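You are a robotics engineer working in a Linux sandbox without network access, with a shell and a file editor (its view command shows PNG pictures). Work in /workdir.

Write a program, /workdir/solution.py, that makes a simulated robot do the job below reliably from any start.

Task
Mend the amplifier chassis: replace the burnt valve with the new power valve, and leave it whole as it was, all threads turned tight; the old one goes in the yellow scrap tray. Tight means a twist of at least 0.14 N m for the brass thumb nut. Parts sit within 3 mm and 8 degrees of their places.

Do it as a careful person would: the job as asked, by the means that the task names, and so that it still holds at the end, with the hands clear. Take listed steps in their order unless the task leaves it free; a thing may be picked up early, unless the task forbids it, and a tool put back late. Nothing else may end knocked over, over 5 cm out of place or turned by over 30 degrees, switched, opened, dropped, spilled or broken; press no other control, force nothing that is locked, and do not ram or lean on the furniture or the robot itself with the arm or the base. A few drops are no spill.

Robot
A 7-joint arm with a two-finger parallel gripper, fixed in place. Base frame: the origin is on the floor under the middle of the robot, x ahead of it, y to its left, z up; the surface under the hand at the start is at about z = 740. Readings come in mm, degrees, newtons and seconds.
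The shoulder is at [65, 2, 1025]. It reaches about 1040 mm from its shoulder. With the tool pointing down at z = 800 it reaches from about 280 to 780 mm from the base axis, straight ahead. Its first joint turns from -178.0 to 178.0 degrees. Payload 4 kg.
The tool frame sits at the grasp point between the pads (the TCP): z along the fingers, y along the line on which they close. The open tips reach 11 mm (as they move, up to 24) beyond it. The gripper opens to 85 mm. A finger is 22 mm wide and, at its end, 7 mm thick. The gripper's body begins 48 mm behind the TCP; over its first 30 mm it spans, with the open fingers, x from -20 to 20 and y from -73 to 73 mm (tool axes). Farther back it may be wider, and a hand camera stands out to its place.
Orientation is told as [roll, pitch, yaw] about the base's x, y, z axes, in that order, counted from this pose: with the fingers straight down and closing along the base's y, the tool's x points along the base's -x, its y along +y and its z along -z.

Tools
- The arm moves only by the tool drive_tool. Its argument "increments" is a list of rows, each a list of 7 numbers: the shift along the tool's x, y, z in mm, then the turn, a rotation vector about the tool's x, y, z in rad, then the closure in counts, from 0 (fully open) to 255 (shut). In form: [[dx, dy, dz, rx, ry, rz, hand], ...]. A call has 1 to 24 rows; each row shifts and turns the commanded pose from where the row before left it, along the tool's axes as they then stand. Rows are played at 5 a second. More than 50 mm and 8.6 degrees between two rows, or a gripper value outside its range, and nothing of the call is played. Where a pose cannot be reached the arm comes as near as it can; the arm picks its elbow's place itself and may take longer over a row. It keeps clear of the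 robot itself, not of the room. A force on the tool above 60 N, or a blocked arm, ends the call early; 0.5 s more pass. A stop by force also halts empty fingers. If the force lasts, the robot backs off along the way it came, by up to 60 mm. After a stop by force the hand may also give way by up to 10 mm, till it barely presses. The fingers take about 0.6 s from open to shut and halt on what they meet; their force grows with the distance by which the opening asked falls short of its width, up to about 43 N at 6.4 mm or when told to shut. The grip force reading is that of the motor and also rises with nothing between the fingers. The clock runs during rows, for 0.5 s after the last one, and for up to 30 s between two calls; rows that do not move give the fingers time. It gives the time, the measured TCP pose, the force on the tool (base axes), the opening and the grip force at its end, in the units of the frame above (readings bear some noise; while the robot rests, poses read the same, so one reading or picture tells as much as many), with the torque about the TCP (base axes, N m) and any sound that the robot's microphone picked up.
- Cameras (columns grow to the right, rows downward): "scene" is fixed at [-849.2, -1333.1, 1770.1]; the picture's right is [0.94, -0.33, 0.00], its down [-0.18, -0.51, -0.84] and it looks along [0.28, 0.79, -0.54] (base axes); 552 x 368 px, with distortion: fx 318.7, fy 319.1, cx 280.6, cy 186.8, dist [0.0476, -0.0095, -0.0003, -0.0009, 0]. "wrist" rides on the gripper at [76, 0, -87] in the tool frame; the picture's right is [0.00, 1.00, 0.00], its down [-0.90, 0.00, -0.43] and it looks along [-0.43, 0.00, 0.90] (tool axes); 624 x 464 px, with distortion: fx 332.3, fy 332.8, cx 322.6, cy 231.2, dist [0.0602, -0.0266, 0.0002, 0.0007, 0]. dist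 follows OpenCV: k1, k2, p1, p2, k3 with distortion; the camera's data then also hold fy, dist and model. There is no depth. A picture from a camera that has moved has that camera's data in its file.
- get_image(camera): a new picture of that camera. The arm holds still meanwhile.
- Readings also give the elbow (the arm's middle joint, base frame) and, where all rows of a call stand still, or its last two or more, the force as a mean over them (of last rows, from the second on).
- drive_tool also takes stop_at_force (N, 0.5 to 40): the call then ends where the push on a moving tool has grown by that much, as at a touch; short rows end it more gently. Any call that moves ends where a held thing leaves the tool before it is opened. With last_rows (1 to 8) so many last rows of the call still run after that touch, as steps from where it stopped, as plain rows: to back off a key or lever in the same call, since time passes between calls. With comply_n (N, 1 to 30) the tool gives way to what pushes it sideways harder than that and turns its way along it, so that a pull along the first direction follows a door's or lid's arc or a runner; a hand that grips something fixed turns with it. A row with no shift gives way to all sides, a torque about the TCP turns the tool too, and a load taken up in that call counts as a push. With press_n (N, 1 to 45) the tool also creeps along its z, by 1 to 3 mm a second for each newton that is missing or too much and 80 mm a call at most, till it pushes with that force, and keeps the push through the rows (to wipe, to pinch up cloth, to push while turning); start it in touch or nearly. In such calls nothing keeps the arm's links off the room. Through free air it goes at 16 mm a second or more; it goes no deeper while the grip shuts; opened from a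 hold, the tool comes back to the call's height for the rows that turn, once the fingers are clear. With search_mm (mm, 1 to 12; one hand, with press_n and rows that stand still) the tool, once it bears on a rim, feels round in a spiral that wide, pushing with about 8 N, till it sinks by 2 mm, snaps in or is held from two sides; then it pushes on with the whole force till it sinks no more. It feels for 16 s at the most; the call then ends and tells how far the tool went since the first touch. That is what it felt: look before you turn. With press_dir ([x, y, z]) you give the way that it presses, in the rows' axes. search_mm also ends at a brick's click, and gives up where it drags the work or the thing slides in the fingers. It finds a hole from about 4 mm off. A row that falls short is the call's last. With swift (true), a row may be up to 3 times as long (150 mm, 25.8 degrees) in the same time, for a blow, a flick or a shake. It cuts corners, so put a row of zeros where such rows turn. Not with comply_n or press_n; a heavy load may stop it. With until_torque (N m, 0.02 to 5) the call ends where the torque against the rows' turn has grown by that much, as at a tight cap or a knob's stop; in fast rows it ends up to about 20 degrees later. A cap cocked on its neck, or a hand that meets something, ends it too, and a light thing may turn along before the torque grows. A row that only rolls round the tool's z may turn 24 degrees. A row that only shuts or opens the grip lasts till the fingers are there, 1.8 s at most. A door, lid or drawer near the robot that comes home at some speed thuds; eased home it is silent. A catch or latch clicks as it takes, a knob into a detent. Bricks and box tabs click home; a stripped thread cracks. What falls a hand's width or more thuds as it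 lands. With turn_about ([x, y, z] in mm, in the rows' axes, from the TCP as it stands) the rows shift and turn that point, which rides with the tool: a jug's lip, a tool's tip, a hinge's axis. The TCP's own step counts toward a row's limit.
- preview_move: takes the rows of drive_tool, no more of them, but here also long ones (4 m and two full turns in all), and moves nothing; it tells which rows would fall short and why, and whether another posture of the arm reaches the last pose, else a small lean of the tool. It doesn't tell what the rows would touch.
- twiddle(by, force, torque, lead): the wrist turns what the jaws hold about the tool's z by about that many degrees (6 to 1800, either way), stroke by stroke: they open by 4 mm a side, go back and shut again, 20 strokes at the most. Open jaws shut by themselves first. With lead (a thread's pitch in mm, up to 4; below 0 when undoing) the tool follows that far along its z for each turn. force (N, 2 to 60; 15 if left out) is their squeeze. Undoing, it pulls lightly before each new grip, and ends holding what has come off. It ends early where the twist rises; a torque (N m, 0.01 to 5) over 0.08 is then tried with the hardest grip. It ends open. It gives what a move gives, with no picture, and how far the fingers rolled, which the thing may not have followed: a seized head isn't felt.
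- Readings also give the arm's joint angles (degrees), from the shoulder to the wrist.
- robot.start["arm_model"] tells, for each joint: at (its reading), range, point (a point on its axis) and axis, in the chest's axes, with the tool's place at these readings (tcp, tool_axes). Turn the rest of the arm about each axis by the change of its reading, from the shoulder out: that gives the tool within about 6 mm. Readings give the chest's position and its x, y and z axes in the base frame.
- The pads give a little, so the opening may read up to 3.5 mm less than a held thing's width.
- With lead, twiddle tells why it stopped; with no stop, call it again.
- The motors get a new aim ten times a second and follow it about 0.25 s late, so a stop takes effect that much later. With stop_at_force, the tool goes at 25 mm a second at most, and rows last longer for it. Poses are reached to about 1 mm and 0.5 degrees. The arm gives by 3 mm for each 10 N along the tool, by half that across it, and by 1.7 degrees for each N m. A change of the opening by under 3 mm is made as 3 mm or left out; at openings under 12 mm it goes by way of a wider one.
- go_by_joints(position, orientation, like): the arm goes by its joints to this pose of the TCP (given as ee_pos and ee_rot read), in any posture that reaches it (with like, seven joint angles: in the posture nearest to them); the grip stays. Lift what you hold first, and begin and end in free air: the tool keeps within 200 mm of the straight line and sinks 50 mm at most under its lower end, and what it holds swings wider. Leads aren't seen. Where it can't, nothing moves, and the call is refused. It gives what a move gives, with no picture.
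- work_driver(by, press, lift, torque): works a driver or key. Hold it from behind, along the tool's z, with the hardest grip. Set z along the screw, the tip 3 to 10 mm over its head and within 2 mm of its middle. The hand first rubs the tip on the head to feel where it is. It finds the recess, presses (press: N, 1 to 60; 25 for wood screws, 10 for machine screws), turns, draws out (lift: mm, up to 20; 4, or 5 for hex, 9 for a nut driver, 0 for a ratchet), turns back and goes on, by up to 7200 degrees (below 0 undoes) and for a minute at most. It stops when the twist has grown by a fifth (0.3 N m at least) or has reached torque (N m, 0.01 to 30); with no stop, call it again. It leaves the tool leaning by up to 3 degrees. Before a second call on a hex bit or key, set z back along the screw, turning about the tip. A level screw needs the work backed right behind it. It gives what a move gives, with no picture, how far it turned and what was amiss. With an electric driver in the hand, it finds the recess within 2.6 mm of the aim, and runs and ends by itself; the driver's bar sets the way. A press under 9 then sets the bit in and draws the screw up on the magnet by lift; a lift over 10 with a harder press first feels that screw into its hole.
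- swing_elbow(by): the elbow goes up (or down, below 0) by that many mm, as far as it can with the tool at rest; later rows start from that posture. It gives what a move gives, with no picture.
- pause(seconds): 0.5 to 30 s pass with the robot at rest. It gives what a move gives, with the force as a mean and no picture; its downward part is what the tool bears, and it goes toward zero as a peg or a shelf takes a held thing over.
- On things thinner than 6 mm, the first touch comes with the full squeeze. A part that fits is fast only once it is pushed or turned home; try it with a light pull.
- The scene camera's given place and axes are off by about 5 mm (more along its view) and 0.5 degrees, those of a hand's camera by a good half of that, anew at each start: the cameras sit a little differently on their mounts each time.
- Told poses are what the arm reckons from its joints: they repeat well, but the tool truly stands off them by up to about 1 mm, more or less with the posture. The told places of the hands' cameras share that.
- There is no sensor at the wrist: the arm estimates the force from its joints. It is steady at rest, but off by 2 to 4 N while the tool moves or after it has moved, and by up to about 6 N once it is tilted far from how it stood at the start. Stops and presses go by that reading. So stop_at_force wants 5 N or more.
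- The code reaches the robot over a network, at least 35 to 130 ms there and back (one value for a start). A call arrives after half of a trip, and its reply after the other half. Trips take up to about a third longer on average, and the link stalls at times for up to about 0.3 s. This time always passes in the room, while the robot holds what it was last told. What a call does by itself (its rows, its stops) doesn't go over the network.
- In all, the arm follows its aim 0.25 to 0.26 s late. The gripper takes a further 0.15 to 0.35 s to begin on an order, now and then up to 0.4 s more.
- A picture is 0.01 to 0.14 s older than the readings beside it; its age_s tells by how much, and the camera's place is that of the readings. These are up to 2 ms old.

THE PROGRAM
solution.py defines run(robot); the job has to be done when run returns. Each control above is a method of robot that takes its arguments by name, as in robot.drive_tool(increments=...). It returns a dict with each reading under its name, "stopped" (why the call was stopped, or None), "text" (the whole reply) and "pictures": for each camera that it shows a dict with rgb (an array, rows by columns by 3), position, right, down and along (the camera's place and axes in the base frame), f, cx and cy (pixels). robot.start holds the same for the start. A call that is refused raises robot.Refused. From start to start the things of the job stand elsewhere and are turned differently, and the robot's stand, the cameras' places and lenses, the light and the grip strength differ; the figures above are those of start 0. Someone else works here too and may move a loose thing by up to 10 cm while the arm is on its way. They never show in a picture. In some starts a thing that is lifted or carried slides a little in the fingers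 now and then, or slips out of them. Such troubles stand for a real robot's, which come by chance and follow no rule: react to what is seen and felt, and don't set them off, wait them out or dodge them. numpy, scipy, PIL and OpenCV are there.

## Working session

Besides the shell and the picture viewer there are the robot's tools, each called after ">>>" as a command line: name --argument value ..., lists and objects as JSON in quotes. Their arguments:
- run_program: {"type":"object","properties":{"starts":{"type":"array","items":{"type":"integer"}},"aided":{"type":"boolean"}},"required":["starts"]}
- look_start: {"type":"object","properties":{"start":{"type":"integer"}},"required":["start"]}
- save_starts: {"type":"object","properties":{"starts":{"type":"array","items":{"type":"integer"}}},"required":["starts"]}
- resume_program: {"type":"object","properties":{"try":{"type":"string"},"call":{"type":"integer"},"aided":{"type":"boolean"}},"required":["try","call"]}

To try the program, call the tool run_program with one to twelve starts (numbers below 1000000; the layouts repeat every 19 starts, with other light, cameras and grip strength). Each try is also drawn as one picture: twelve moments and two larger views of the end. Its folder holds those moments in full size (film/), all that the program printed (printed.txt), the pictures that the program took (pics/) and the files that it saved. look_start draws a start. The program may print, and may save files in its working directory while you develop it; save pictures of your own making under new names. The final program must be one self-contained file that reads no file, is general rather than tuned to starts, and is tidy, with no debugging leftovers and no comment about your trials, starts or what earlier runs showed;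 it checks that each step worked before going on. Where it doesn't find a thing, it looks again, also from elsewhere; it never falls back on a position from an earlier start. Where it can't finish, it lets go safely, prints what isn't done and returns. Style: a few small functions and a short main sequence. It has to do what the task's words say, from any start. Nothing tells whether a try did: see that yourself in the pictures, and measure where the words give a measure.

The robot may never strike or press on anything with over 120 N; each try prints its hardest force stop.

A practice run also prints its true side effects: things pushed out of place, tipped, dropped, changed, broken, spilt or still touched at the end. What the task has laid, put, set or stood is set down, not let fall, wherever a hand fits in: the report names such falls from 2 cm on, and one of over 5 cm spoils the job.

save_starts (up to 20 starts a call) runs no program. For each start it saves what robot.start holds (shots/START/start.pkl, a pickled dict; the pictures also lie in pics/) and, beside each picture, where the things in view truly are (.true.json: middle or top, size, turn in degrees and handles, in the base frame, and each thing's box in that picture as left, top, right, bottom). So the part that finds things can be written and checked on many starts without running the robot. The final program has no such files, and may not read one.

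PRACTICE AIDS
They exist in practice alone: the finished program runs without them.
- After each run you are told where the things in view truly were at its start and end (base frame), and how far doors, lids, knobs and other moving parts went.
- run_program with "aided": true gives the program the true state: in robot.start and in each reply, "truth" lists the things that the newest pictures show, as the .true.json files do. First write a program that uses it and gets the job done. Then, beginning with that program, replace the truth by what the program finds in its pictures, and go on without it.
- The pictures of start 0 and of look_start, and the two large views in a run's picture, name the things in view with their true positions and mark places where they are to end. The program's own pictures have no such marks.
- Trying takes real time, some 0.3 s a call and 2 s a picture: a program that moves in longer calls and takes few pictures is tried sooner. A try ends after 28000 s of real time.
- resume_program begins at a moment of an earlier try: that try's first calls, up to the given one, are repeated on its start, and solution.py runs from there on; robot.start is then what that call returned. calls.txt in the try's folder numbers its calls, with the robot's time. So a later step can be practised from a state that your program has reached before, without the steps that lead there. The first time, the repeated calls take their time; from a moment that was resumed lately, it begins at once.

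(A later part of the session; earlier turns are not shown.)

```bash
cd /workdir && cat src/30_view.py src/40_arm.py
```

```text
# ---------------------------------------------------------------- pictures

def balanced(rgb):
    """A picture without its colour cast, as judged from what is nearly grey in it."""
    tints = (rgb + 8) / (rgb[..., 1:2] + 8)
    grey = np.vstack([tints[np.abs(tints - 1).max(axis=2) < 0.14], (1, 1, 1)])
    return np.float32((rgb + 8) / np.median(grey, axis=0) - 8)


class View:
    """A picture of the hand camera, corrected for its mounting error and blank where the blinds hide the bench."""

    def __init__(self, picture, mount, blinds):
        self.rgb = balanced(cv2.GaussianBlur(picture["rgb"].astype(np.float32), (0, 0), 0.7))
        self.told = shift(*picture["position"])
        self.told[:3, :3] = Rotation.from_matrix(
            np.c_[picture["right"], picture["down"], picture["along"]]).as_matrix()
        self.focal = np.array([picture["f"], picture.get("fy", picture["f"])])
        self.centre = np.array([picture["cx"], picture["cy"]])
        self.lens = picture.get("dist", np.zeros(5))
        self.camera = self.told @ twist(mount)
        hidden = np.zeros(self.rgb.shape[:2], np.uint8)
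        for points in blinds:
            cv2.fillConvexPoly(hidden, cv2.convexHull(np.int32(np.round(self.pixels(points)))), 1)
        self.rgb[cv2.dilate(hidden, np.ones((5, 5))) > 0] = np.nan

    def pixels(self, points, camera=None):
        local = place(inv(self.camera if camera is None else camera), points)
        xy = np.clip(local[..., :2] / np.maximum(local[..., 2:], 1.0), -1.6, 1.6)
        x, y = xy[..., 0], xy[..., 1]
        k1, k2, p1, p2, k3 = self.lens
        r2 = x * x + y * y
        bent = xy * (1 + r2 * (k1 + r2 * (k2 + r2 * k3)))[..., None]
        bent += np.stack([2 * p1 * x * y + p2 * (r2 + 2 * x * x), p1 * (r2 + 2 * y * y) + 2 * p2 * x * y], -1)
        return bent * self.focal + self.centre

    def at_pixels(self, pixels):
        """The colours at a 2-D array of pixels; NaN outside the picture and where it is blank."""
        return cv2.remap(self.rgb, np.float32(pixels), None, cv2.INTER_LINEAR,
                         borderMode=cv2.BORDER_CONSTANT, borderValue=(np.nan,) * 3)

    def colours(self, points):
        return self.at_pixels(self.pixels(points))


def nearest_edges(view, outline, reach):
    """For each piece of an outline: its normal, how far along it the strongest near edge lies, and its strength."""
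    a, b = view.pixels(outline).transpose(1, 0, 2)
    normal = unit((b - a)[:, ::-1] * (1, -1))
    steps = np.arange(-reach - 0.75, reach + 0.76, 0.25)
    profile = np.mean([view.at_pixels((a + (b - a) * part)[:, None] + steps[:, None] * normal[:, None])
                       for part in (0.2, 0.5, 0.8)], axis=0)
    profile = np.sqrt(profile + 4)
    slope = np.nan_to_num(norm(profile[:, 4:] - profile[:, :-4], axis=2))
    peak = (slope[:, 1:-1] >= slope[:, :-2]) & (slope[:, 1:-1] > slope[:, 2:])
    steps, slope = steps[3:-3], slope[:, 1:-1] * peak
    best = np.argmax(slope * np.exp(-0.5 * (steps / reach) ** 2), axis=1)
    seen = np.isfinite(profile).all(axis=(1, 2))
    return normal, steps[best], np.where(seen, slope[np.arange(len(best)), best], np.nan)


def edge_pulls(view, outline, poses, reach):
    """For each piece of the outline at the first pose: the way to its edge, its weight, and its way at the others."""
    shape = outline(place(inv(poses[0]), view.camera[:3, 3]))
    normal, miss, strength = nearest_edges(view, place(poses[0], shape), reach)
    across = np.array([dot(view.pixels(place(pose, shape.mean(axis=1))), normal) for pose in poses])
    return np.c_[miss, strength, (across[1:] - across[0]).T]


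def fit_edges(views, outline, guess, axes, numbers):
    """Shift and turn a pose along the axes till its outline lies on edges; also gives the share of it that does."""
    count = len(axes)
    for reach in (12, 8, 5, 5, 3, 2, 1.5)[numbers.any() * 2:]:
        poses = [nudged(guess, (numbers + nudge) @ axes) for nudge in (np.zeros(count), *(np.eye(count) / 10))]
        pulls = np.nan_to_num(np.vstack([edge_pulls(view, outline, poses, reach) for view in views]))
        miss, trust, slope, step = pulls[:, 0], np.clip(pulls[:, 1] / 0.8, 0, 1), pulls[:, 2:] * 10, np.zeros(count)
        for _ in range(6):
            weighted = slope.T * trust / (1 + trust * (2 * (slope @ step - miss) / reach) ** 2) ** 1.4
            step = np.linalg.solve(weighted @ slope + np.eye(count), weighted @ miss - numbers)
        numbers = numbers + step
    pose = nudged(guess, numbers @ axes)
    strength = np.concatenate([edge_pulls(view, outline, [pose], 1)[:, 1] for view in views])
    return pose, np.sum(strength > 0.25) / max(np.isfinite(strength).sum(), 0.4 * len(strength))


def fit_pose(views, outline, guesses, leeway, possible=lambda pose: True):
    """The best possible fit near any of the guesses, within a leeway of shifts and turns (0: fixed), and its match."""
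    axes = np.diag(leeway)[np.flatnonzero(leeway)]
    best, most = guesses[0], 0
    for start in [np.zeros(len(axes)), *(0.6 * np.eye(len(axes))), *(-0.6 * np.eye(len(axes)))]:
        for guess in guesses:
            pose, quality = fit_edges(views, outline, guess, axes, start)
            if quality > most + 0.03 and possible(pose):
                best, most = pose, quality
        if most > 0.85:
            break
    return best, most


def grid(half, pitch):
    axis = np.arange(-(half // pitch), half // pitch + 1) * float(pitch)
    return np.meshgrid(axis, axis)


def contrast(values, spread, full):
    """How far each value lies over those around it, from -1 to 1; 0 where nothing is seen."""
    seen = np.isfinite(values)
    mean = (cv2.GaussianBlur(np.nan_to_num(values), (0, 0), spread)
            / (cv2.GaussianBlur(np.float32(seen), (0, 0), spread) + 1e-6))
    return np.nan_to_num(np.clip((values - mean) / full, -1, 1))


def band(x, y, half_x, half_y, inner, outer):
    """1 where a point lies between two distances from the border of a rectangle (inside is below 0)."""
    out = np.maximum(np.abs(x) - half_x, np.abs(y) - half_y)
    return 1.0 * ((out >= inner) & (out < outer))


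def ring(x, y, inner, outer):
    return 1.0 * ((np.hypot(x, y) >= inner) & (np.hypot(x, y) < outer))


@dataclass
class Kind:
    """How a thing looks from above: its outline, and colour features with where they are high or low around it."""
    name: str
    outline: object
    cues: list
    size: float
    pitch: float
    yaws: range
    distance: float
    least: float
    quality: float = 0.5
    leeway: tuple = (10, 10, 0, 0, 0, 5)
    rests: tuple = ()

    def search(self, view, plane, half):
        """The matches on a level plane, within half of its origin, as (score, pose) from the best one down."""
        x, y = grid(half + self.size, self.pitch)
        colours = np.log(view.colours(place(plane, np.dstack([x, y, 0 * x]))) + 8).transpose(2, 0, 1)
        features = [np.float32(feature(*colours)) for feature, _ in self.cues]
        u, v = grid(self.size, self.pitch)
        best, best_yaw = np.full(x.shape, -1.0), np.zeros(x.shape)
        for yaw in self.yaws:
            c, s = np.cos(np.radians(yaw)), np.sin(np.radians(yaw))
            score = np.min([correlate(feature, weights(c * u + s * v, c * v - s * u))
                            for feature, (_, weights) in zip(features, self.cues)], axis=0)
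            best_yaw[score > best] = yaw
            best = np.maximum(best, score)
        best[np.maximum(np.abs(x), np.abs(y)) > half] = -1
        while True:
            at = np.unravel_index(np.argmax(best), best.shape)
            yield best[at], plane @ flat(x[at], y[at], best_yaw[at])
            best[np.hypot(x - x[at], y - y[at]) < max(self.size / 5, 15)] = -1

    def matches(self, view, plane, half):
        return islice(takewhile(lambda match: match[0] > self.least, self.search(view, plane, half)), 12)

    def sight(self, view, guess, half):
        """The thing's pose within half of the guess and level with it, or None."""
        best, most = None, 0
        for score, pose in islice(self.matches(view, guess, half), 4):
            pose = facing(pose, yaw_of(guess)) if self.yaws.stop == 180 else pose
            pose, quality = fit_pose([view], self.outline, [pose], self.leeway)
            pose[2, 3] = guess[2, 3]
            if quality > self.quality and score + quality > most:
                best, most = pose, score + quality
        return best


def correlate(feature, weights):
    weights = np.where(weights > 0, weights / weights.clip(0).sum(), weights / (-weights).clip(0).sum()) / 2
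    return cv2.filter2D(feature, -1, np.float32(weights), borderType=cv2.BORDER_CONSTANT)


def warm(r, g, b):
    return contrast(np.minimum(r - b, 0.5) + 0.3 * g.clip(4.2), 6, 0.1)


def yellow(r, g, b):
    return contrast(2 * g - b - 0.5 * r, 10, 0.25)


def red(r, g, b):
    return contrast(r - g, 12, 0.15)


def holds(margin):
    """1 where a test of colour is passed by a margin of 1, and -1 where it is failed so or nothing is seen."""
    return np.nan_to_num(np.clip(margin, -1, 1), nan=-1)


def brown(r, g, b):
    return holds(np.minimum((0.13 - np.abs(r - g - 0.2)) / 0.05, (r - 2 * g + b + 0.04) / 0.04))


def rusty(r, g, b):
    return holds((0.2 - np.abs(r - g - 0.42)) / 0.08)


def brassy(r, g, b):
    return holds((g - b + 1.2 * np.clip(g - 5.2, 0, None) - 0.4) / 0.1)


def white(r, g, b):
    return holds((b - 4.85) / 0.3)


def dark(r, g, b):
    disc = cv2.getStructuringElement(cv2.MORPH_ELLIPSE, (21, 21))
    spots = cv2.morphologyEx(cv2.medianBlur(np.nan_to_num(g), 3), cv2.MORPH_BLACKHAT, disc)
    return np.clip(spots / 0.3 - 0.5, 0, 2) * np.nan_to_num(np.clip((0.5 - r + b) / 0.2, 0, 1))


BOARD = Kind("board", lambda eye: pieces(*rectangle(0, 0, 0, 602, 292, 30)),
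             [(warm, lambda x, y: band(x, y, 301, 146, 0, 30) - band(x, y, 301, 146, -30, 0))],
             385, 6, range(0, 180, 2), 560, 0.4, leeway=(10, 10, 6, 0, 0, 5))
CHASSIS = Kind("chassis", chassis_outline,
               [(warm, lambda x, y: (band(x, y - 30, 130, 70, -12, 0) - band(x, y - 30, 130, 70, 3, 15)) * (y < 40)),
                (lambda r, g, b: contrast(r + g - b, 12, 0.3),
                 lambda x, y: band(x, y - 15, 120, 15, -15, 0) - band(np.abs(x) - 92, y - 72, 28, 18, -18, 0))],
               190, 3, range(0, 360, 3), 330, 0.2, 0.72, (10, 10, 5, 0, 0, 5))
BLOCK = Kind("block", block_outline, [(warm, lambda x, y: band(x, y, 26, 26, -8, 0) - band(x, y, 26, 26, 2, 8))],
             50, 2, range(-10, 11, 2), 220, 0.3)
TRAY = Kind("tray", lambda eye: pieces(*rectangle(0, 0, 0, 129, 99)),
            [(yellow, lambda x, y: band(x, y, 65, 50, -12, 0) - band(x, y, 65, 50, 3, 18))],
            110, 3, range(0, 180, 3), 300, 0.4, 0.75, (10, 10, 5, 0, 0, 5))
SOCKET = Kind("socket", socket_outline,
              [(lambda r, g, b: contrast(g, 10, 0.3), lambda x, y: ring(x, y, 5.5, 15) - ring(x, y, 0, 3.5))],
              16, 0.5, range(1), 180, 0.3, leeway=(5, 5, 0, 0, 0, 0))
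GUARD = Kind("guard", guard_outline, [(red, lambda x, y: band(x, y, 84, 23, -9, 0) - band(x, y, 84, 23, 2, 12))],
             104, 2, range(0, 180, 2), 250, 0.25, 0.6,
             rests=tuple(turn("y", pitch) @ turn("x", roll) @ shift(z=GUARD_HEIGHT / 2)
                         for pitch in range(-45, 46, 15) for roll in (0, 90, 180, 270)))
NUT = Kind("nut", nut_outline, [(brassy, lambda x, y: ring(x, y, 3.5, 9) - ring(x, y, 13, 17))],
           20, 1, range(1), 180, 0.45, 0.68, (5, 5, 0, 0, 0, 0),
           tuple(turn("z", yaw) @ turn("y", tilt) @ shift(z=NUT_HEIGHT / 2)
                 for yaw, tilt in [(0, 0), (0, 180), *product(range(0, 360, 30), (47, 90))]))
VALVE_RESTS = tuple(turn("y", pitch) @ LYING for pitch in range(-39, 40, 13))
SPARE = Kind("new valve", valve_outline,
             [(brown, lambda x, y: band(x + 21, y, 10, 15, -12, 0) - band(x - 10, y, 18, 10, -12, 0)
               - band(x + 21, y, 10, 15, 3, 9) * (np.abs(y) > 15)),
              (dark, lambda x, y: ring(x - 32, y, 0, 13) * (x > 33) - ring(x - 32, y, 17, 24) * (x > 28)
               - band(x - 14, y, 11, 8, -12, 0))],
             60, 1.5, range(0, 360, 4), 220, 0.35, 0.65, rests=VALVE_RESTS)
BURNT = Kind("burnt valve", partial(valve_outline, burnt=True),
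             [(rusty, lambda x, y: band(x - 11, y, 20, 12, -12, 0) - band(x - 11, y, 20, 13, 2, 10)),
              (white, lambda x, y: ring(x - 32, y, 0, 11) * (x > 34) - band(x - 10, y, 18, 10, -12, 0))],
             60, 1.5, range(0, 360, 4), 220, 0.45, 0.6, rests=VALVE_RESTS)
PARTS = {"guard": GUARD, "new valve": SPARE, "burnt valve": BURNT, **dict.fromkeys(STUDS, NUT)}


def with_stripe(view, valve):
    """The upright valve's pose turned so that its white stripe points along -y; None if the stripe is not in sight."""
    eye = bearing(place(inv(valve), view.camera[:3, 3]))
    angles = eye + np.arange(-90.0, 91.0)
    around = 15.4 * np.c_[np.cos(np.radians(angles)), np.sin(np.radians(angles)), 0 * angles]
    blue = np.median(view.colours(place(valve, [around + (0, 0, z) for z in range(4, 17)]))[..., 2], axis=0)
    blue = np.nan_to_num(blue, nan=255)
    ratio = (blue[14:-14] + 8) / (np.maximum(blue[:-28], blue[28:]) + 8)
    at = np.argmax(ratio)
    if not 1.6 < ratio[at] or np.isnan(view.colours(place(valve, [[around[at + 14] + (0, 0, 10)]]))).any():
        return None
    window = slice(at, at + 29)
    weights = np.clip(blue[window] - (blue[at + 14] + max(blue[at], blue[at + 28])) / 2, 0, None)
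    return valve @ turn("z", np.average(angles[window], weights=weights) + 90)


# ---------------------------------------------------------------- moving the arm

def hand(yaw, tilt=0.0):
    """The hand with its camera looking along yaw; a tilt above 0 leans it so that the camera comes up."""
    return turn("z", yaw) @ turn("y", tilt) @ DOWN


def outward(pose):
    return bearing(pose[:3, 3] - SHOULDER)


def viewpoint(target, distance, yaw, slant):
    """The tool pose that shows the target a little above the picture's middle, clear of the fingers."""
    return shift(*target) @ hand(yaw, -slant) @ inv(CAMERA @ turn("y", 8) @ shift(z=distance))


def unlike(a, b):
    """How far two postures differ, leaving out turns of two joints in line that cancel."""
    d = a - b
    return max(abs(d[0] - d[2]), abs(d[0]) / 3, abs(d[1]), abs(d[4] + d[6]), abs(d[4]) / 2, abs(d[5]))


def higher(q):
    """Two postures that lead up from this one: the shoulder raised, then the hand upright high over the bench."""
    roll = np.clip(q[6] + q[4] * np.cos(np.radians(q[5])), -165, 165)
    ways = [q - (0, 14, 0, 0, 0, 0, 0), np.array([min(outward(tool_pose(q)), 50), 15, 0, 75, 0, 90, roll])]
    return [angles if mast_room(angles) > 0 else q for angles in ways]


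class Arm:
    """The robot, what it holds, and moves that keep clear of the things on the bench."""

    def __init__(self, robot, bench):
        self.robot, self.state, self.bench = robot, robot.start, bench
        self.aim, self.opening = self.pose, self.width
        self.mount = np.zeros(6)
        self.load = self.held = None

    @property
    def pose(self):
        pose = shift(*self.state["ee_pos"])
        pose[:3, :3] = Rotation.from_euler("xyz", self.state["ee_rot"], degrees=True).as_matrix()
        return pose @ DOWN

    @property
    def width(self):
        return self.state["gripper_width"]

    @property
    def joints(self):
        return np.array(self.state["joint angles"])

    @property
    def carried(self):
        return self.pose @ self.held

    def carrying(self, pose):
        """The tool pose that brings the load to this pose."""
        return pose @ inv(self.held)

    def note(self, reply):
        self.state = reply
        far, turned = gap(self.aim, self.pose)
        stopped = reply["stopped"] or ""
        if stopped or far > 8 or turned > 4:
            self.aim = self.pose
        if self.load and ("left the tool" in stopped or self.width < 7):
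            name, self.load = self.load, None
            self.bench[name] = self.bench.rest(name, self.carried)
            raise Failed(f"the {name} slipped out of the fingers")
        return stopped

    def row(self, step=np.eye(4), opening=None):
        turned = Rotation.from_matrix(step[:3, :3]).as_rotvec()
        opening = min(self.opening if opening is None else opening, OPEN)
        return [*step[:3, 3].tolist(), *turned.tolist(), round(255 * (1 - opening / OPEN))]

    def move(self, pose, step=35, **options):
        """Go in a straight line; tells why it stopped early, if it did."""
        way = steps_between(self.aim, pose, step)
        for part in (way[i:i + 25] for i in range(0, len(way) - 1, 24)):
            rows, self.aim = [self.row(inv(a) @ b) for a, b in zip(part, part[1:])], part[-1]
            stopped = self.note(self.robot.drive_tool(increments=rows, **options))
            if stopped:
                return stopped
        return ""

    def settle(self, pose):
        """Go to a near pose in free air exactly: a move by joints leaves no error from earlier rows."""
        self.move(pose, 15)
        self.by_joints(pose, self.joints, 0)

    def press(self, force, **options):
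        """Push straight down with that force, then rest where the push has led; tells what was felt and heard."""
        down = (-self.pose[2, :3]).tolist()
        reply = self.robot.drive_tool(increments=[self.row()] * 8, press_n=force, press_dir=down, **options)
        self.note(reply)
        self.by_joints(self.pose, self.joints, 0)
        return reply["text"]

    def spin(self, sense):
        """Turn a nut by one swing of the wrist (sense 1 tightens, -1 undoes), following its thread."""
        roll, lead = turn("z", sense * SWING / 10), shift(z=sense * PITCH * SWING / 360)
        rows = [self.row(step, 0) for step in [np.eye(4)] + [roll] * 10]
        rows += [self.row(step) for step in [np.eye(4), lead] + [inv(roll)] * 10]
        self.aim = self.aim @ lead
        if self.note(self.robot.drive_tool(increments=rows)):
            raise Failed("the hand was stopped while it turned a nut")

    def twiddle(self, by, **options):
        stopped = self.note(self.robot.twiddle(by=by, lead=PITCH * np.sign(by).item(), force=25, **options))
        self.aim = self.pose
        return stopped

    def grip(self, opening):
        self.opening = opening
        self.note(self.robot.drive_tool(increments=[self.row()] * 2))

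    def hold(self, name, pose):
        self.bench.pop(name, None)
        self.load, self.held = name, inv(self.pose) @ pose

    def release(self):
        """Open a little and leave the load where it is."""
        self.bench[self.load], self.load = self.carried, None
        self.grip(self.width + 9)
        self.draw_back()

    def draw_back(self):
        self.move(self.aim @ BACK, 15)

    def look(self, past_load=False):
        """Take a picture, with the fingers blanked out, and the load too if that is not to be seen."""
        picture = self.robot.get_image(camera="wrist")["pictures"]["wrist"]
        blinds = [list(product(*zip(low, high))) for low, high in finger_boxes(self.width)]
        blinds += self.load_points() if past_load else []
        return View(picture, self.mount, [place(self.pose, points) for points in blinds])

    def load_points(self):
        return [place(self.held, POINTS[kind_of(self.load)])] if self.load else []

    def points(self):
        return np.vstack([hand_points(round(self.width)), *self.load_points()])

    def is_free(self, poses, points, room, but=None):
        solids = self.bench.solids(but)
        return all(clearance(pose, points, solids) >= room for pose in poses)

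    def room(self, pose):
        return clearance(pose, self.points(), self.bench.solids())

    def rise(self, pose):
        return max(0, CLEAR_HEIGHT - place(pose, self.points())[:, 2].min())

    def gate(self, pose):
        """The pose over everything from which this one is reached in a straight line; None if there is none."""
        points, here, rise = self.points(), self.room(pose) - 0.5, self.rise(pose)
        inward = unit((SHOULDER - pose[:3, 3]) * (1, 1, 0))
        for room, back in product((8, 3), (0, 40, 80, 130, 180, 240)):
            gate = raised(shift(*back * inward) @ pose, rise)
            way = steps_between(gate, pose, 2.5 * room)
            if np.isfinite(posture(way)[0]) and self.is_free(way, points, min(room, here)):
                return gate
        return None

    def effort(self, tool, kind):
        """How hard it is to bring the fingers, open for a kind of thing, to this pose; inf if it can't be done."""
        way, fingers, things = [tool @ BACK, tool], hand_points(OPENING[kind]), self.bench.things()
        strain = posture(way)[0]
        return strain if np.isfinite(strain) and all(clearance(pose, fingers, things) > 4 for pose in way) else np.inf

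    def choose(self, options, room, but=None):
        """Of the options (cost, tool poses in turn), the poses of the cheapest that is in reach and leaves room."""
        ranked = []
        for cost, poses in options:
            strain, q = posture(poses)
            if np.isfinite(cost + strain):
                ranked.append((cost + strain + np.abs(q[0] - self.joints).max() / 200, len(ranked), poses))
        bare, things = hand_points(round(self.width) + (9 if self.load else 0)), self.bench.things(but)
        best, least = None, np.inf
        for cost, _, poses in sorted(ranked):
            if cost < least and self.is_free(poses[::-1], bare, 0.1, but):
                way = [poses[0]] + [pose for a, b in zip(poses, poses[1:]) for pose in steps_between(a, b, 12)[1:]]
                near = min(clearance(pose, bare, things) for pose in way)
                cost += 0.6 * max(0, 6 - near)
                if cost < least and min(near, self.room(poses[0])) >= room and self.gate(poses[0]) is not None:
                    best, least = poses, cost
        return best

    def goes_straight(self, pose, q):
        """Whether a straight move to the pose is free and leaves the arm near the posture q; big turns swing the elbow."""
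        way = steps_between(self.pose, pose)
        strain, angles = posture(way)
        return (np.isfinite(strain) and gap(self.pose, pose)[1] < 55
                and max(unlike(angles[0], self.joints), unlike(angles[-1], q)) < 45
                and self.is_free(way, self.points(), min(8, self.room(way[0]) - 1, self.room(pose) - 1)))

    def travel(self, *poses):
        """Go to the first pose, over everything if need be, in a posture that also serves for the others."""
        pose = poses[0]
        if not self.goes_straight(pose, posture(poses)[1][0]):
            enter = self.gate(pose)
            if enter is None:
                raise Failed("there is no way to the next pose")
            self.go_up()
            q = posture([enter, *poses])[1][0]
            if self.goes_straight(enter, q):
                self.move(enter)
            if gap(self.pose, enter)[0] > 5 or gap(self.pose, enter)[1] > 3:
                self.swing(enter, q)
        if max(gap(self.pose, pose)) > 1.5:
            self.move(pose)
        if gap(self.pose, pose)[0] > 6 or gap(self.pose, pose)[1] > 4:
            raise Failed("the arm fell short of its pose")

    def go_up(self):
        gate = self.gate(self.pose)
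        if self.rise(self.pose) > 3:
            self.move(raised(self.pose, self.rise(self.pose)) if gate is None else gate)

    def swing(self, pose, q):
        """Go by the joints, by way of higher postures if the direct way is too low or refused; else go straight."""
        for detour in range(3):
            stops = [self.joints, *higher(self.joints)[:detour], *higher(q)[:detour][::-1], q]
            way = [tool_pose(angles) for a, b in zip(stops, stops[1:]) for angles in np.linspace(a, b, 16)]
            if (self.is_free(way, self.points(), min(14, self.room(way[0]) - 1))
                    and all(self.by_joints(tool_pose(angles), angles) for angles in stops[1:-1])
                    and self.by_joints(pose, q)):
                return
        if not self.is_free(steps_between(self.pose, pose), self.points(), 8) or self.move(pose):
            raise Failed("there is no way to the next pose")

    def by_joints(self, pose, q, splits=2):
        angles = Rotation.from_matrix((pose @ DOWN)[:3, :3]).as_euler("xyz", degrees=True)
        try:
            reply = self.robot.go_by_joints(position=pose[:3, 3].tolist(), orientation=angles.tolist(), like=q.tolist())
        except self.robot.Refused:
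            half = (self.joints + q) / 2
            return splits > 0 and self.by_joints(tool_pose(half), half, splits - 1) and self.by_joints(pose, q, splits - 1)
        self.aim = pose
        self.note(reply)
        return True

    def view_of(self, target, distance, slant=0, yaw=None):
        """Look at a point from about that far, that much off the vertical, and along that yaw if one is given."""
        sights = list(product(range(0, 360, 15), range(-20, 51, 10), (0.85, 1, 1.25)))
        poses = np.array([viewpoint(target, distance * scale, along, off) for along, off, scale in sights])
        hidden = self.bench.buried(target, (poses @ CAMERA)[:, :3, 3])
        costs = [abs(off - slant) / 8 + 3 * abs(scale - 1) + (0 if yaw is None else abs(wrap(along - yaw)) / 20)
                 for along, off, scale in sights]
        poses = self.choose(zip(costs + hidden / 15, poses[:, None]), 15)
        if poses is None:
            raise Failed("there is no place to look from")
        self.travel(*poses)
        return self.look(past_load=True)
```

```bash
cd /workdir && cat src/50_find.py src/60_handle.py
```

```text
# ---------------------------------------------------------------- finding things

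def lookouts(arm, pose, distance):
    """Views (view, place looked at, distance): close over a pose, from farther off and other sides, then all over."""
    places = [(pose, scale * distance, slant, side)
              for scale, slant, side in ((1, 0, None), (1.7, 0, 90), (1.7, 20, -90), (2, 20, 180))]
    places += [(arm.bench["board"] @ shift(x, y), 380, 0, None)
               for x, y in ((0, -90), (220, -40), (220, 100), (0, 120), (-220, 100), (-220, -40))]
    for where, far, slant, side in places:
        yield arm.view_of(where[:3, 3], far, slant, side and outward(where) + side), where, far


def is_close(view, pose, distance):
    """Whether a view shows a place from near by and near its middle."""
    x, y, z = place(inv(view.camera), pose[:3, 3])
    return z < 1.4 * distance and np.hypot(x, y + 0.14 * z) < z / 5


def find(arm, kind, guess):
    """Look for a thing that stands level on the board."""
    for view, where, far in lookouts(arm, guess, kind.distance):
        pose = kind.sight(view, flat(*where[:2, 3], yaw_of(guess), guess[2, 3]), 0.6 * far)
        if pose is not None and not is_close(view, pose, kind.distance):
            pose = kind.sight(arm.view_of(pose[:3, 3], kind.distance), pose, 30)
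        if pose is not None:
            return pose
    raise Failed(f"the {kind.name} was not found")


def find_board(arm):
    """Look around for the grey board; gives a view of it."""
    view, first = arm.look(), outward(arm.pose)
    for side in sorted(range(-120, 121, 40), key=lambda side: abs(side - first)):
        for _ in range(3):
            score, guess = next(BOARD.search(view, shift(z=MAT), 850))
            if score < 0.25:
                break
            view = arm.view_of(guess[:3, 3], BOARD.distance)
            board = BOARD.sight(view, guess, 60)
            if board is not None:
                arm.bench["board"] = facing(board, outward(board) - 90)
                return view
        view = arm.view_of(place(flat(*SHOULDER[:2], side), (550, 0, MAT)), BOARD.distance)
    raise Failed("the board was not found")


def find_chassis(arm):
    """Find the chassis again, in case it has been moved with all that is on it."""
    bench = arm.bench
    old, new = bench["chassis"], find(arm, CHASSIS, bench["chassis"])
    if gap(old, new)[0] > 3 or gap(old, new)[1] > 1.5:
        bench.update({name: new @ inv(old) @ pose for name, pose in bench.items() if pose[2, 3] > PLATE - 1})


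def find_tray(arm):
    arm.bench["tray"] = find(arm, TRAY, arm.bench["tray"])


def calibrate(arm):
    """Work out the camera's mounting error and the chassis' exact pose from views of the two nuts."""
    bench = arm.bench
    near = min(map(bench.seat, STUDS), key=lambda pose: norm(pose[:2, 3]))
    views = [arm.view_of(bench.on_chassis(0, NUT_TOP)[:3, 3], GUARD.distance)]
    for side, height in ((60, 140), (60, 55), (-60, 55), (-120, 110)):
        arm.travel(shift(*near[:3, 3]) @ shift(z=height) @ hand(outward(near) + side))
        views.append(arm.look())
    seen = []
    for view, (name, x) in product(views, STUDS.items()):
        guesses = [pose for _, pose in NUT.matches(view, bench.seat(name), 18)] + [bench.seat(name)]
        nut, quality = fit_pose([view], nut_outline, guesses, NUT.leeway)
        if quality > 0.8:
            seen.append((view, x, view.pixels(nut[:3, 3])))

    def misses(numbers):
        chassis = bench.on_chassis(0, NUT_TOP) @ flat(*numbers[6:])
        return np.concatenate([view.pixels(place(chassis, (x, 0, 0)), view.told @ twist(numbers[:6])) - pixel
                               for view, x, pixel in seen] + [numbers[:3] / 6, numbers[3:6] / 0.6])

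    fit = least_squares(misses, np.zeros(9), loss="soft_l1")
    if len(seen) < 5 or len({x for _, x, _ in seen}) < 2 or np.median(np.abs(fit.fun)) > 1:
        raise Failed("the nuts were not seen well enough")
    arm.mount, bench["chassis"] = fit.x[:6], bench["chassis"] @ flat(*fit.x[6:])


def survey(arm):
    """Find board, chassis, tray and block."""
    bench = arm.bench
    bench.clear()
    view = find_board(arm)
    _, guess = next(GUARD.search(view, raised(bench["board"], GUARD_TOP - MAT), 300))
    bench["chassis"] = find(arm, CHASSIS, raised(guess, PLATE - GUARD_TOP))
    bench["guard"] = bench.seat("guard")
    calibrate(arm)
    bench.update({name: bench.seat(name) for name in ("guard", *STUDS)})
    bench["good valve"], bench["burnt valve"] = (bench.on_chassis(x, SOCKET_TOP) for x in (-SOCKET_X, SOCKET_X))
    _, bench["tray"] = next(TRAY.search(view, raised(bench["board"], 20), 380))
    bench["block"] = bench["new valve"] = bench["board"] @ BLOCK_ON_BOARD


def tell_valves_apart(arm):
    """The burnt valve is the one with a milky instead of a black dome."""
    bench, names = arm.bench, ("burnt valve", "good valve")
    dome = np.array([circle(0, 0, 64.2 + 11.9 * np.cos(a), 13.7 * np.sin(a), 12) for a in (0.2, 0.4, 0.6, 0.8)])
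    for slant in (0, 20, 30):
        view = arm.view_of(bench.on_chassis(0, GUARD_TOP)[:3, 3], 200, slant)
        shades = [np.median(view.colours(place(bench[name], dome)).min(axis=2)) + 10 for name in names]
        if max(shades) > 1.8 * min(shades):
            bench["good valve"], bench["burnt valve"] = (bench[names[i]] for i in np.argsort(shades))
            return
    raise Failed("neither valve looks burnt")


# ---------------------------------------------------------------- finding loose parts

def seen_resting(bench, name, view, pose, below):
    """A part's pose moved along the line of sight till it rests on what is lower than that height."""
    for _ in range(2):
        ray = pose[:3, 3] - view.camera[:3, 3]
        pose = shift(*ray / ray[2] * (bench.rest(name, pose, below) - pose)[2, 3]) @ pose
    return pose


def spotted(bench, name, view, where, half):
    """Where a view shows a part on the board, the plate or higher up: (level pose, floor there), likeliest first."""
    kind, found = kind_of(name), []
    twins = [pose for other, pose in bench.items() if other != name and kind_of(other) == kind]
    for floor in (floor for floor in (MAT, PLATE, GUARD_TOP) if floor < view.camera[2, 3] - 90):
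        for score, pose in PARTS[name].matches(view, flat(*where[:2, 3], 0, floor + RESTING[kind]), half):
            lying = seen_resting(bench, name, view, pose @ USUAL[kind], floor + 10)
            pose = lying @ inv(USUAL[kind])
            x, y, _ = place(inv(bench["board"]), pose[:3, 3])
            if (abs(x) < 420 and abs(y) < 200 and lowest(name, lying) > floor - 45
                    and all(gap(lying, twin)[0] > 14 for twin in twins)
                    and bench.buried(pose[:3, 3], view.camera[:3, 3], name) < 5):
                found.append((gap(pose, where)[0] / 1000 - score, len(found), pose, floor))
    return [match[2:] for match in sorted(found)]


def shows_collar(view, nut):
    """Whether a nut seen from above lies on its head."""
    return fit_pose([view], lambda eye: pieces(circle(0, 0, 0, 6.5, 20)), [nut], (0.3, 0.3, 0, 0, 0, 0))[1] > 0.6


def examine(arm, name, view, guess, floor):
    """The exact pose of a part spotted in a close view, or None; one that lies askew takes a second view."""
    bench, kind, usual = arm.bench, PARTS[name], USUAL[kind_of(name)]
    seat = facing(bench.seat(name), yaw_of(guess))
    seats = [seat] if norm(seat[:2, 3] - guess[:2, 3]) < 15 and floor > PLATE else []
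    pose, quality = fit_pose([view], kind.outline, [*seats, guess @ usual], kind.leeway)
    if quality > kind.quality + 0.17:
        return pose @ shift(z=-NUT_HEIGHT) @ turn("x", 180) if kind is NUT and shows_collar(view, pose) else pose
    guesses = [seen_resting(bench, name, view, guess @ rest, below)
               for below in (floor + 10, np.inf) for rest in kind.rests]
    guesses = list({each.round().tobytes(): each for each in guesses}.values())
    aside = arm.view_of(guess[:3, 3], kind.distance, 30)
    far = max(5, kind.size / 6)
    pose, quality = fit_pose([view, aside], kind.outline, guesses, (far, far, far, 8, 8, 8),
                             partial(bench.bears, name))
    if askew(name, pose) < 8:
        level = pose @ inv(usual)
        pose = flat(*level[:2, 3], yaw_of(level), level[2, 3]) @ usual
    rested = bench.rest(name, pose, lowest(name, pose) + 5)
    return None if quality < kind.quality else rested if gap(pose, rested)[0] < 5 else pose


def find_lying(arm, name):
    """Find a part on the board, beside it or on the chassis, whichever way up it lies."""
    bench, distance, usual = arm.bench, PARTS[name].distance, USUAL[kind_of(name)]
    last = bench[name]
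    for view, where, far in lookouts(arm, last @ inv(usual), distance):
        for guess, floor in spotted(bench, name, view, where, 0.7 * far)[:3]:
            close, bench[name] = view, guess @ usual
            if not is_close(view, guess, distance):
                close = arm.view_of(guess[:3, 3], distance)
            for guess, floor in spotted(bench, name, close, guess, distance / 5)[:1]:
                pose = examine(arm, name, close, guess, floor)
                if pose is not None:
                    return facing(pose, yaw_of(last))
        bench[name] = last
    raise Missing(f"the {name} was not found")


def sight(view, name, pose):
    """The exact pose of a part that should rest at about this one."""
    leeway = (3, 3, 0, 0, 0, 0 if is_upright(pose) and name != "guard" else 3)
    seen, quality = fit_pose([view], PARTS[name].outline, [pose], leeway)
    if quality < (0.45 if kind_of(name) == "valve" else 0.6):
        raise Failed(f"the {name} is not where it should be")
    return seen


def find_in_socket(arm, name):
    """The pose of a valve that stands in the free socket, be it only half in; None if it does not."""
    socket = arm.bench.seat(name)
    views = [arm.view_of(place(socket, (0, 0, 40)), 170, 35, yaw_of(socket) + side) for side in (50, 130)]
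    leaning = [socket @ flat(0, 0, yaw, 9) @ turn("y", 14) for yaw in range(0, 360, 45)]
    valve, quality = fit_pose(views, PARTS[name].outline, [socket, raised(socket, 10), *leaning], (2, 2, 3, 3, 3, 0))
    return valve if quality > 0.55 else None


def find_in_block(arm):
    """The pose of the new valve, turned by its stripe, if it stands in its block; None if it does not."""
    block, stripe, valve = arm.bench["block"], yaw_of(arm.bench["new valve"]) + 90, None
    for yaw in sorted(outward(block) + np.array([15, 115, -115]), key=lambda yaw: abs(wrap(yaw - stripe))):
        view = arm.view_of(place(block, (0, 0, 25)), 180, 40, yaw)
        _, seen = next(BLOCK.search(view, block, 20))
        pose, quality = fit_pose([view], valve_outline, [block, seen], (5, 5, 0, 0, 0, 0))
        if quality > 0.6:
            valve, striped = pose, with_stripe(view, pose)
            if striped is not None:
                return striped
        if valve is None:
            return None
    return flat(*valve[:2, 3], outward(block) + 90, BLOCK_TOP)


def is_over(pose, seat):
    return is_upright(pose) and norm(pose[:2, 3] - seat[:2, 3]) < 30


def locate(arm, name):
    """Find a part again, beginning where it was last."""
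    bench, pose = arm.bench, None
    if name == "new valve" and is_over(bench[name], bench["block"]):
        pose = find_in_block(arm)
    elif kind_of(name) == "valve" and is_over(bench[name], bench.seat(name)):
        pose = find_in_socket(arm, name)
    bench[name] = find_lying(arm, name) if pose is None else pose


# ---------------------------------------------------------------- ways to hold a part

def top_grasp(name, yaw):
    """The hand straight over a nut or the guard."""
    return shift(z=GRIP_HEIGHT[kind_of(name)]) @ hand(yaw)


def valve_grasp(along, side, lean):
    """The hand on a valve: that far up, the camera that far round from the stripe, leaning off the valve's axis."""
    return shift(z=along) @ hand(90 + side, -lean) @ shift(z=-15)


def stands_up(grasp):
    """Whether a valve in this grasp can be set upright with the hand well over the bench."""
    return grasp[2, 2] < -0.55 and grasp[2, 0] < 0 and grasp[2, 3] > 40


def set_down(name, held, most=66):
    """A held part's pose over a floor at the origin, as near to how it usually lies as the hand can lean.

    A guard that lies on its back stays so, unless it can be leant well past standing on its end.
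    """
    kind, up = kind_of(name), held[:3, 2]
    if kind == "valve":
        up = unit(up * up[2] - (0, 0, 1))
    if kind == "guard" and tilt_of(held) < 110 - most:
        up = -up
    leans = np.linspace(min(most, np.degrees(np.arccos(np.clip(-up[2], -1, 1)))), 0, 14)
    axis = unit(np.cross(up, (0, 0, -1)))
    ups = Rotation.from_rotvec(-leans[:, None] * axis, degrees=True).apply((0, 0, -1))
    part = (place(held, POINTS[kind]) @ ups.T).min(axis=0)
    fingers = (hand_points(OPENING[kind] - 4) @ ups.T).min(axis=0) - 1.5
    best = np.argmax(np.minimum(fingers - part, -5))
    pose = DOWN @ twist(np.r_[0, 0, 0, leans[best] * axis]) @ held
    return shift(*-place(pose, POINTS[kind]).mean(axis=0)[:2], -min(part[best], fingers[best])) @ pose


def grip_lines(kind):
    """Where the fingers can close on a part, in its frame: (cost, point, direction)."""
    across = circle(0, 0, 0, 1, 28)[:14]
    if kind == "guard":
        return [(abs(x) / 30 + 2 * way[2], (x, 0, -8.5), way) for x in range(-72, 73, 18) for way in np.eye(3)[1:]]
    if kind == "nut":
        return [(0, (0, 0, -4.5), way) for way in across] + [(2, (0, 0, -6.5), np.eye(3)[2])]
    return [(abs(along - 46) / 10, (0, 0, along), way) for along in (10, 32, 38, 44, 50, 56, 62) for way in across]


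def pinches(name, pose):
    """Tool poses (cost, pose) that close on a part where it lies, as deep as its floor lets the fingers go."""
    kind = kind_of(name)
    fingers, tip, floor = hand_points(WIDTH[kind]), fingertip(WIDTH[kind]), lowest(name, pose) + 1.2
    for (cost, point, way), flip in product(grip_lines(kind), (1, -1)):
        point, y = place(pose, point), flip * pose[:3, :3] @ way
        if abs(y[2]) > 0.46:
            continue
        z, over = unit(y * y[2] - (0, 0, 1)), shift(*point)
        over[:3, :3] = np.c_[np.cross(y, z), y, z]
        for lean in (0, -12, 12, -25, 25, -37, 37, -47, 47, -58, 58):
            tool = over @ turn("y", lean) @ shift(z=-10 - abs(lean) / 7.5)
            tool = raised(tool, max(0, floor - place(tool, fingers)[:, 2].min()))
            x, _, depth = place(inv(tool), point)
            if abs(x) < 9.5 and depth < tip - 1.5 and place(inv(tool) @ pose, POINTS[kind])[:, 2].min() > -44:
                yield cost + 4 * abs(y[2]) + (lean / 50) ** 2 + max(0, depth - tip + 6) / 2, tool


def loose_grasps(name, pose):
    """Grasps (cost, tool pose in the part's frame) of a part that lies anyhow; the cheap ones can set it right."""
    for cost, tool in pinches(name, pose):
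        grasp = inv(pose) @ tool
        if name == "new valve":
            yield cost + (((180 - tilt_of(grasp)) / 50) ** 2 if stands_up(grasp) else 10), grasp
        else:
            yield cost + askew(name, set_down(name, inv(grasp))) / 8, grasp


# ---------------------------------------------------------------- taking and setting down

def plan_grasp(arm, name, grasps):
    """Open the fingers for a part; gives the way to the best of the grasps (cost, tool pose in its frame), or None."""
    part = arm.bench[name]
    arm.grip(OPENING[kind_of(name)])
    return arm.choose([(cost, [part @ grasp @ BACK, part @ grasp]) for cost, grasp in grasps], 1.5, name)


def reach_for(arm, name, grasps):
    """Bring the open fingers round a part, making sure on the way that it is still there."""
    bench = arm.bench
    poses = plan_grasp(arm, name, grasps)
    if poses is None:
        raise Missing(f"the {name} is out of reach")
    grasp = inv(bench[name]) @ poses[1]
    arm.travel(*poses)
    first = sight(arm.look(), name, bench[name])
    arm.settle(between(first @ grasp, first @ grasp @ BACK, 0.7))
    bench[name] = sight(arm.look(), name, first)
    if gap(first, bench[name])[0] > 3:
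        raise Failed(f"the {name} has moved")
    if arm.move(bench[name] @ grasp, 5, stop_at_force=10) and gap(arm.pose, bench[name] @ grasp)[0] > 3:
        arm.draw_back()
        raise Failed(f"the fingers met something on their way to the {name}")


def take(arm, name, grasps):
    """Grip a part and lift it straight off its place."""
    reach_for(arm, name, grasps)
    opened = arm.opening
    width = np.ptp(place(inv(arm.pose) @ arm.bench[name], POINTS[kind_of(name)])[:, 1])
    arm.grip(0)
    if not -7 < arm.width - width < 2.5:
        arm.grip(opened)
        arm.draw_back()
        raise Failed(f"the {name} is not between the fingers")
    arm.hold(name, arm.bench[name])
    lift(arm)


def lift(arm):
    name, start = arm.load, arm.aim
    if arm.move(raised(start, 25), 4, stop_at_force=38):
        arm.move(start, 4, stop_at_force=10)
        arm.release()
        raise Failed(f"the {name} does not come free")


def check_load(arm):
    """Measure how the upright load sits in the fingers, down which it may have slid; gives the view."""
    view, name = arm.look(), arm.load
    leeway = {"nut": (0.5, 0.5, 4, 0, 0, 0), "guard": (2, 2, 3, 1, 1, 1), "valve": (2, 2, 3, 1.5, 1.5, 1.5)}
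    guesses = [raised(arm.carried, -slid) for slid in range(0, 25, 6)]
    pose, quality = fit_pose([view], PARTS[name].outline, guesses, leeway[kind_of(name)])
    if quality < 0.5:
        raise Failed(f"the {name} is not seen in the fingers")
    arm.hold(name, pose)
    return view


def hover(arm, places, height=40, room=0.5):
    """Carry the load to that height over the best of the places (cost, pose); gives that place."""
    tools = [(cost, arm.carrying(pose)) for cost, pose in places]
    poses = arm.choose([(cost, [raised(tool, height), tool, tool @ BACK]) for cost, tool in tools], room)
    if poses is None:
        raise Failed(f"no place for the {arm.load} is in reach")
    arm.travel(*poses)
    return poses[1] @ arm.held


def height_over(arm, seat):
    return arm.carried[2, 3] - seat[2, 3]


def put_down(arm, places):
    """Set the load down on the best of the places."""
    seat = hover(arm, places, 30, 4.5)
    for _ in range(3):
        arm.move(arm.carrying(raised(seat, -5)), 4, stop_at_force=7)
        if height_over(arm, seat) < 6:
            break
    if height_over(arm, seat) > 20:
        raise Failed(f"something is in the way of the {arm.load}")
    arm.release()


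def touch_down(arm, seat, start):
    """Lower the load from a height over its seat until it touches."""
    arm.settle(arm.carrying(raised(seat, start)))
    arm.move(arm.carrying(raised(seat, -3)), 2, stop_at_force=7)


def lower(arm, seat, start, enough):
    """Lower the load onto its seat, feeling for the way in if it stops short; tells if it is in."""
    touch_down(arm, seat, start)
    if height_over(arm, seat) > enough:
        arm.press(10, search_mm=3)
    return height_over(arm, seat) <= enough


def open_places(bench, kind):
    """Level poses (cost, pose) on the mat where a kind of part lies free; better near the robot and off the edge."""
    plan, things = place(USUAL[kind], POINTS[kind]) * (1, 1, 0), bench.things(floor=MAT)
    for y, x, yaw in product(range(-110, 111, 20), range(-280, 281, 20), range(0, 360, 30)):
        inside = np.min((305, 150) - np.abs(place(flat(x, y, yaw), plan)[:, :2]))
        spot = bench["board"] @ flat(x, y, yaw)
        room = min(inside, clearance(spot, plan, things)) if inside > 10 else 0
        if room > 10:
            far = max(0, norm(spot[:2, 3] - SHOULDER[:2]) - 550)
            yield far / 50 + (40 - room) / 10 + max(0, -70 - y) / 40, spot


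def free_spots(arm, name, tool, held):
    """Poses (cost, pose) to which a part is soon carried from this tool pose, and where it can be taken again."""
    kind, rest = kind_of(name), set_down(name, held)
    again = sorted(loose_grasps(name, rest), key=lambda option: option[0])[:4]
    costs, spots = zip(*[(cost, spot @ rest) for cost, spot in open_places(arm.bench, kind)], (np.inf, rest))
    start, ends = (tool @ held)[:3, 3], np.array(spots)[:, :3, 3]
    crossing = arm.bench.buried(np.r_[start[:2], PLATE - 5], ends * (1, 1, 0) + (0, 0, PLATE - 5), name)
    turns = np.array([gap(tool, spot @ inv(held))[1] for spot in spots])
    costs = costs + norm(ends - start, axis=1) / 100 + crossing / 40 + turns / 100 + 1.5 * (turns > 50)
    for i in np.argsort(costs)[:-1]:
        if np.isfinite(arm.effort(spots[i] @ inv(held), kind)):
            effort = min((cost - again[0][0] + arm.effort(spots[i] @ grasp, kind) for cost, grasp in again), default=0)
            if np.isfinite(effort):
                yield costs[i] + effort, spots[i]


def park(arm):
    """Set the load down on a free part of the mat; a nut so that it leaves the best place to the guard."""
    bench = arm.bench
    spots = list(islice(free_spots(arm, arm.load, arm.pose, arm.held), 250))
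    if arm.load in STUDS and bench.is_mounted("guard"):
        grasp = min(guard_grasps(bench), key=lambda option: option[0])[1]
        wanted = islice(free_spots(arm, "guard", bench["guard"] @ grasp, inv(grasp)), 60)
        for _, kept in sorted(wanted, key=lambda option: option[0])[:1]:
            kept = part_solids("guard", 0, kept)
            spots = [(cost - min(20, clearance(spot, POINTS["nut"], kept)), spot) for cost, spot in spots]
    put_down(arm, spots)


def lay_out(arm, name, grasps):
    """See to it that a nut or the guard, unless it is mounted, lies on the mat where grasps(bench) can take it."""
    bench = arm.bench
    for _ in range(5):
        locate(arm, name)
        on_mat = askew(name, bench[name]) < 1 and abs(lowest(name, bench[name]) - MAT) < 2
        if bench.is_mounted(name) or on_mat and plan_grasp(arm, name, grasps(bench)) is not None:
            return
        take(arm, name, loose_grasps(name, bench[name]))
        park(arm)
    raise Failed(f"the {name} could not be laid the right way up")
```

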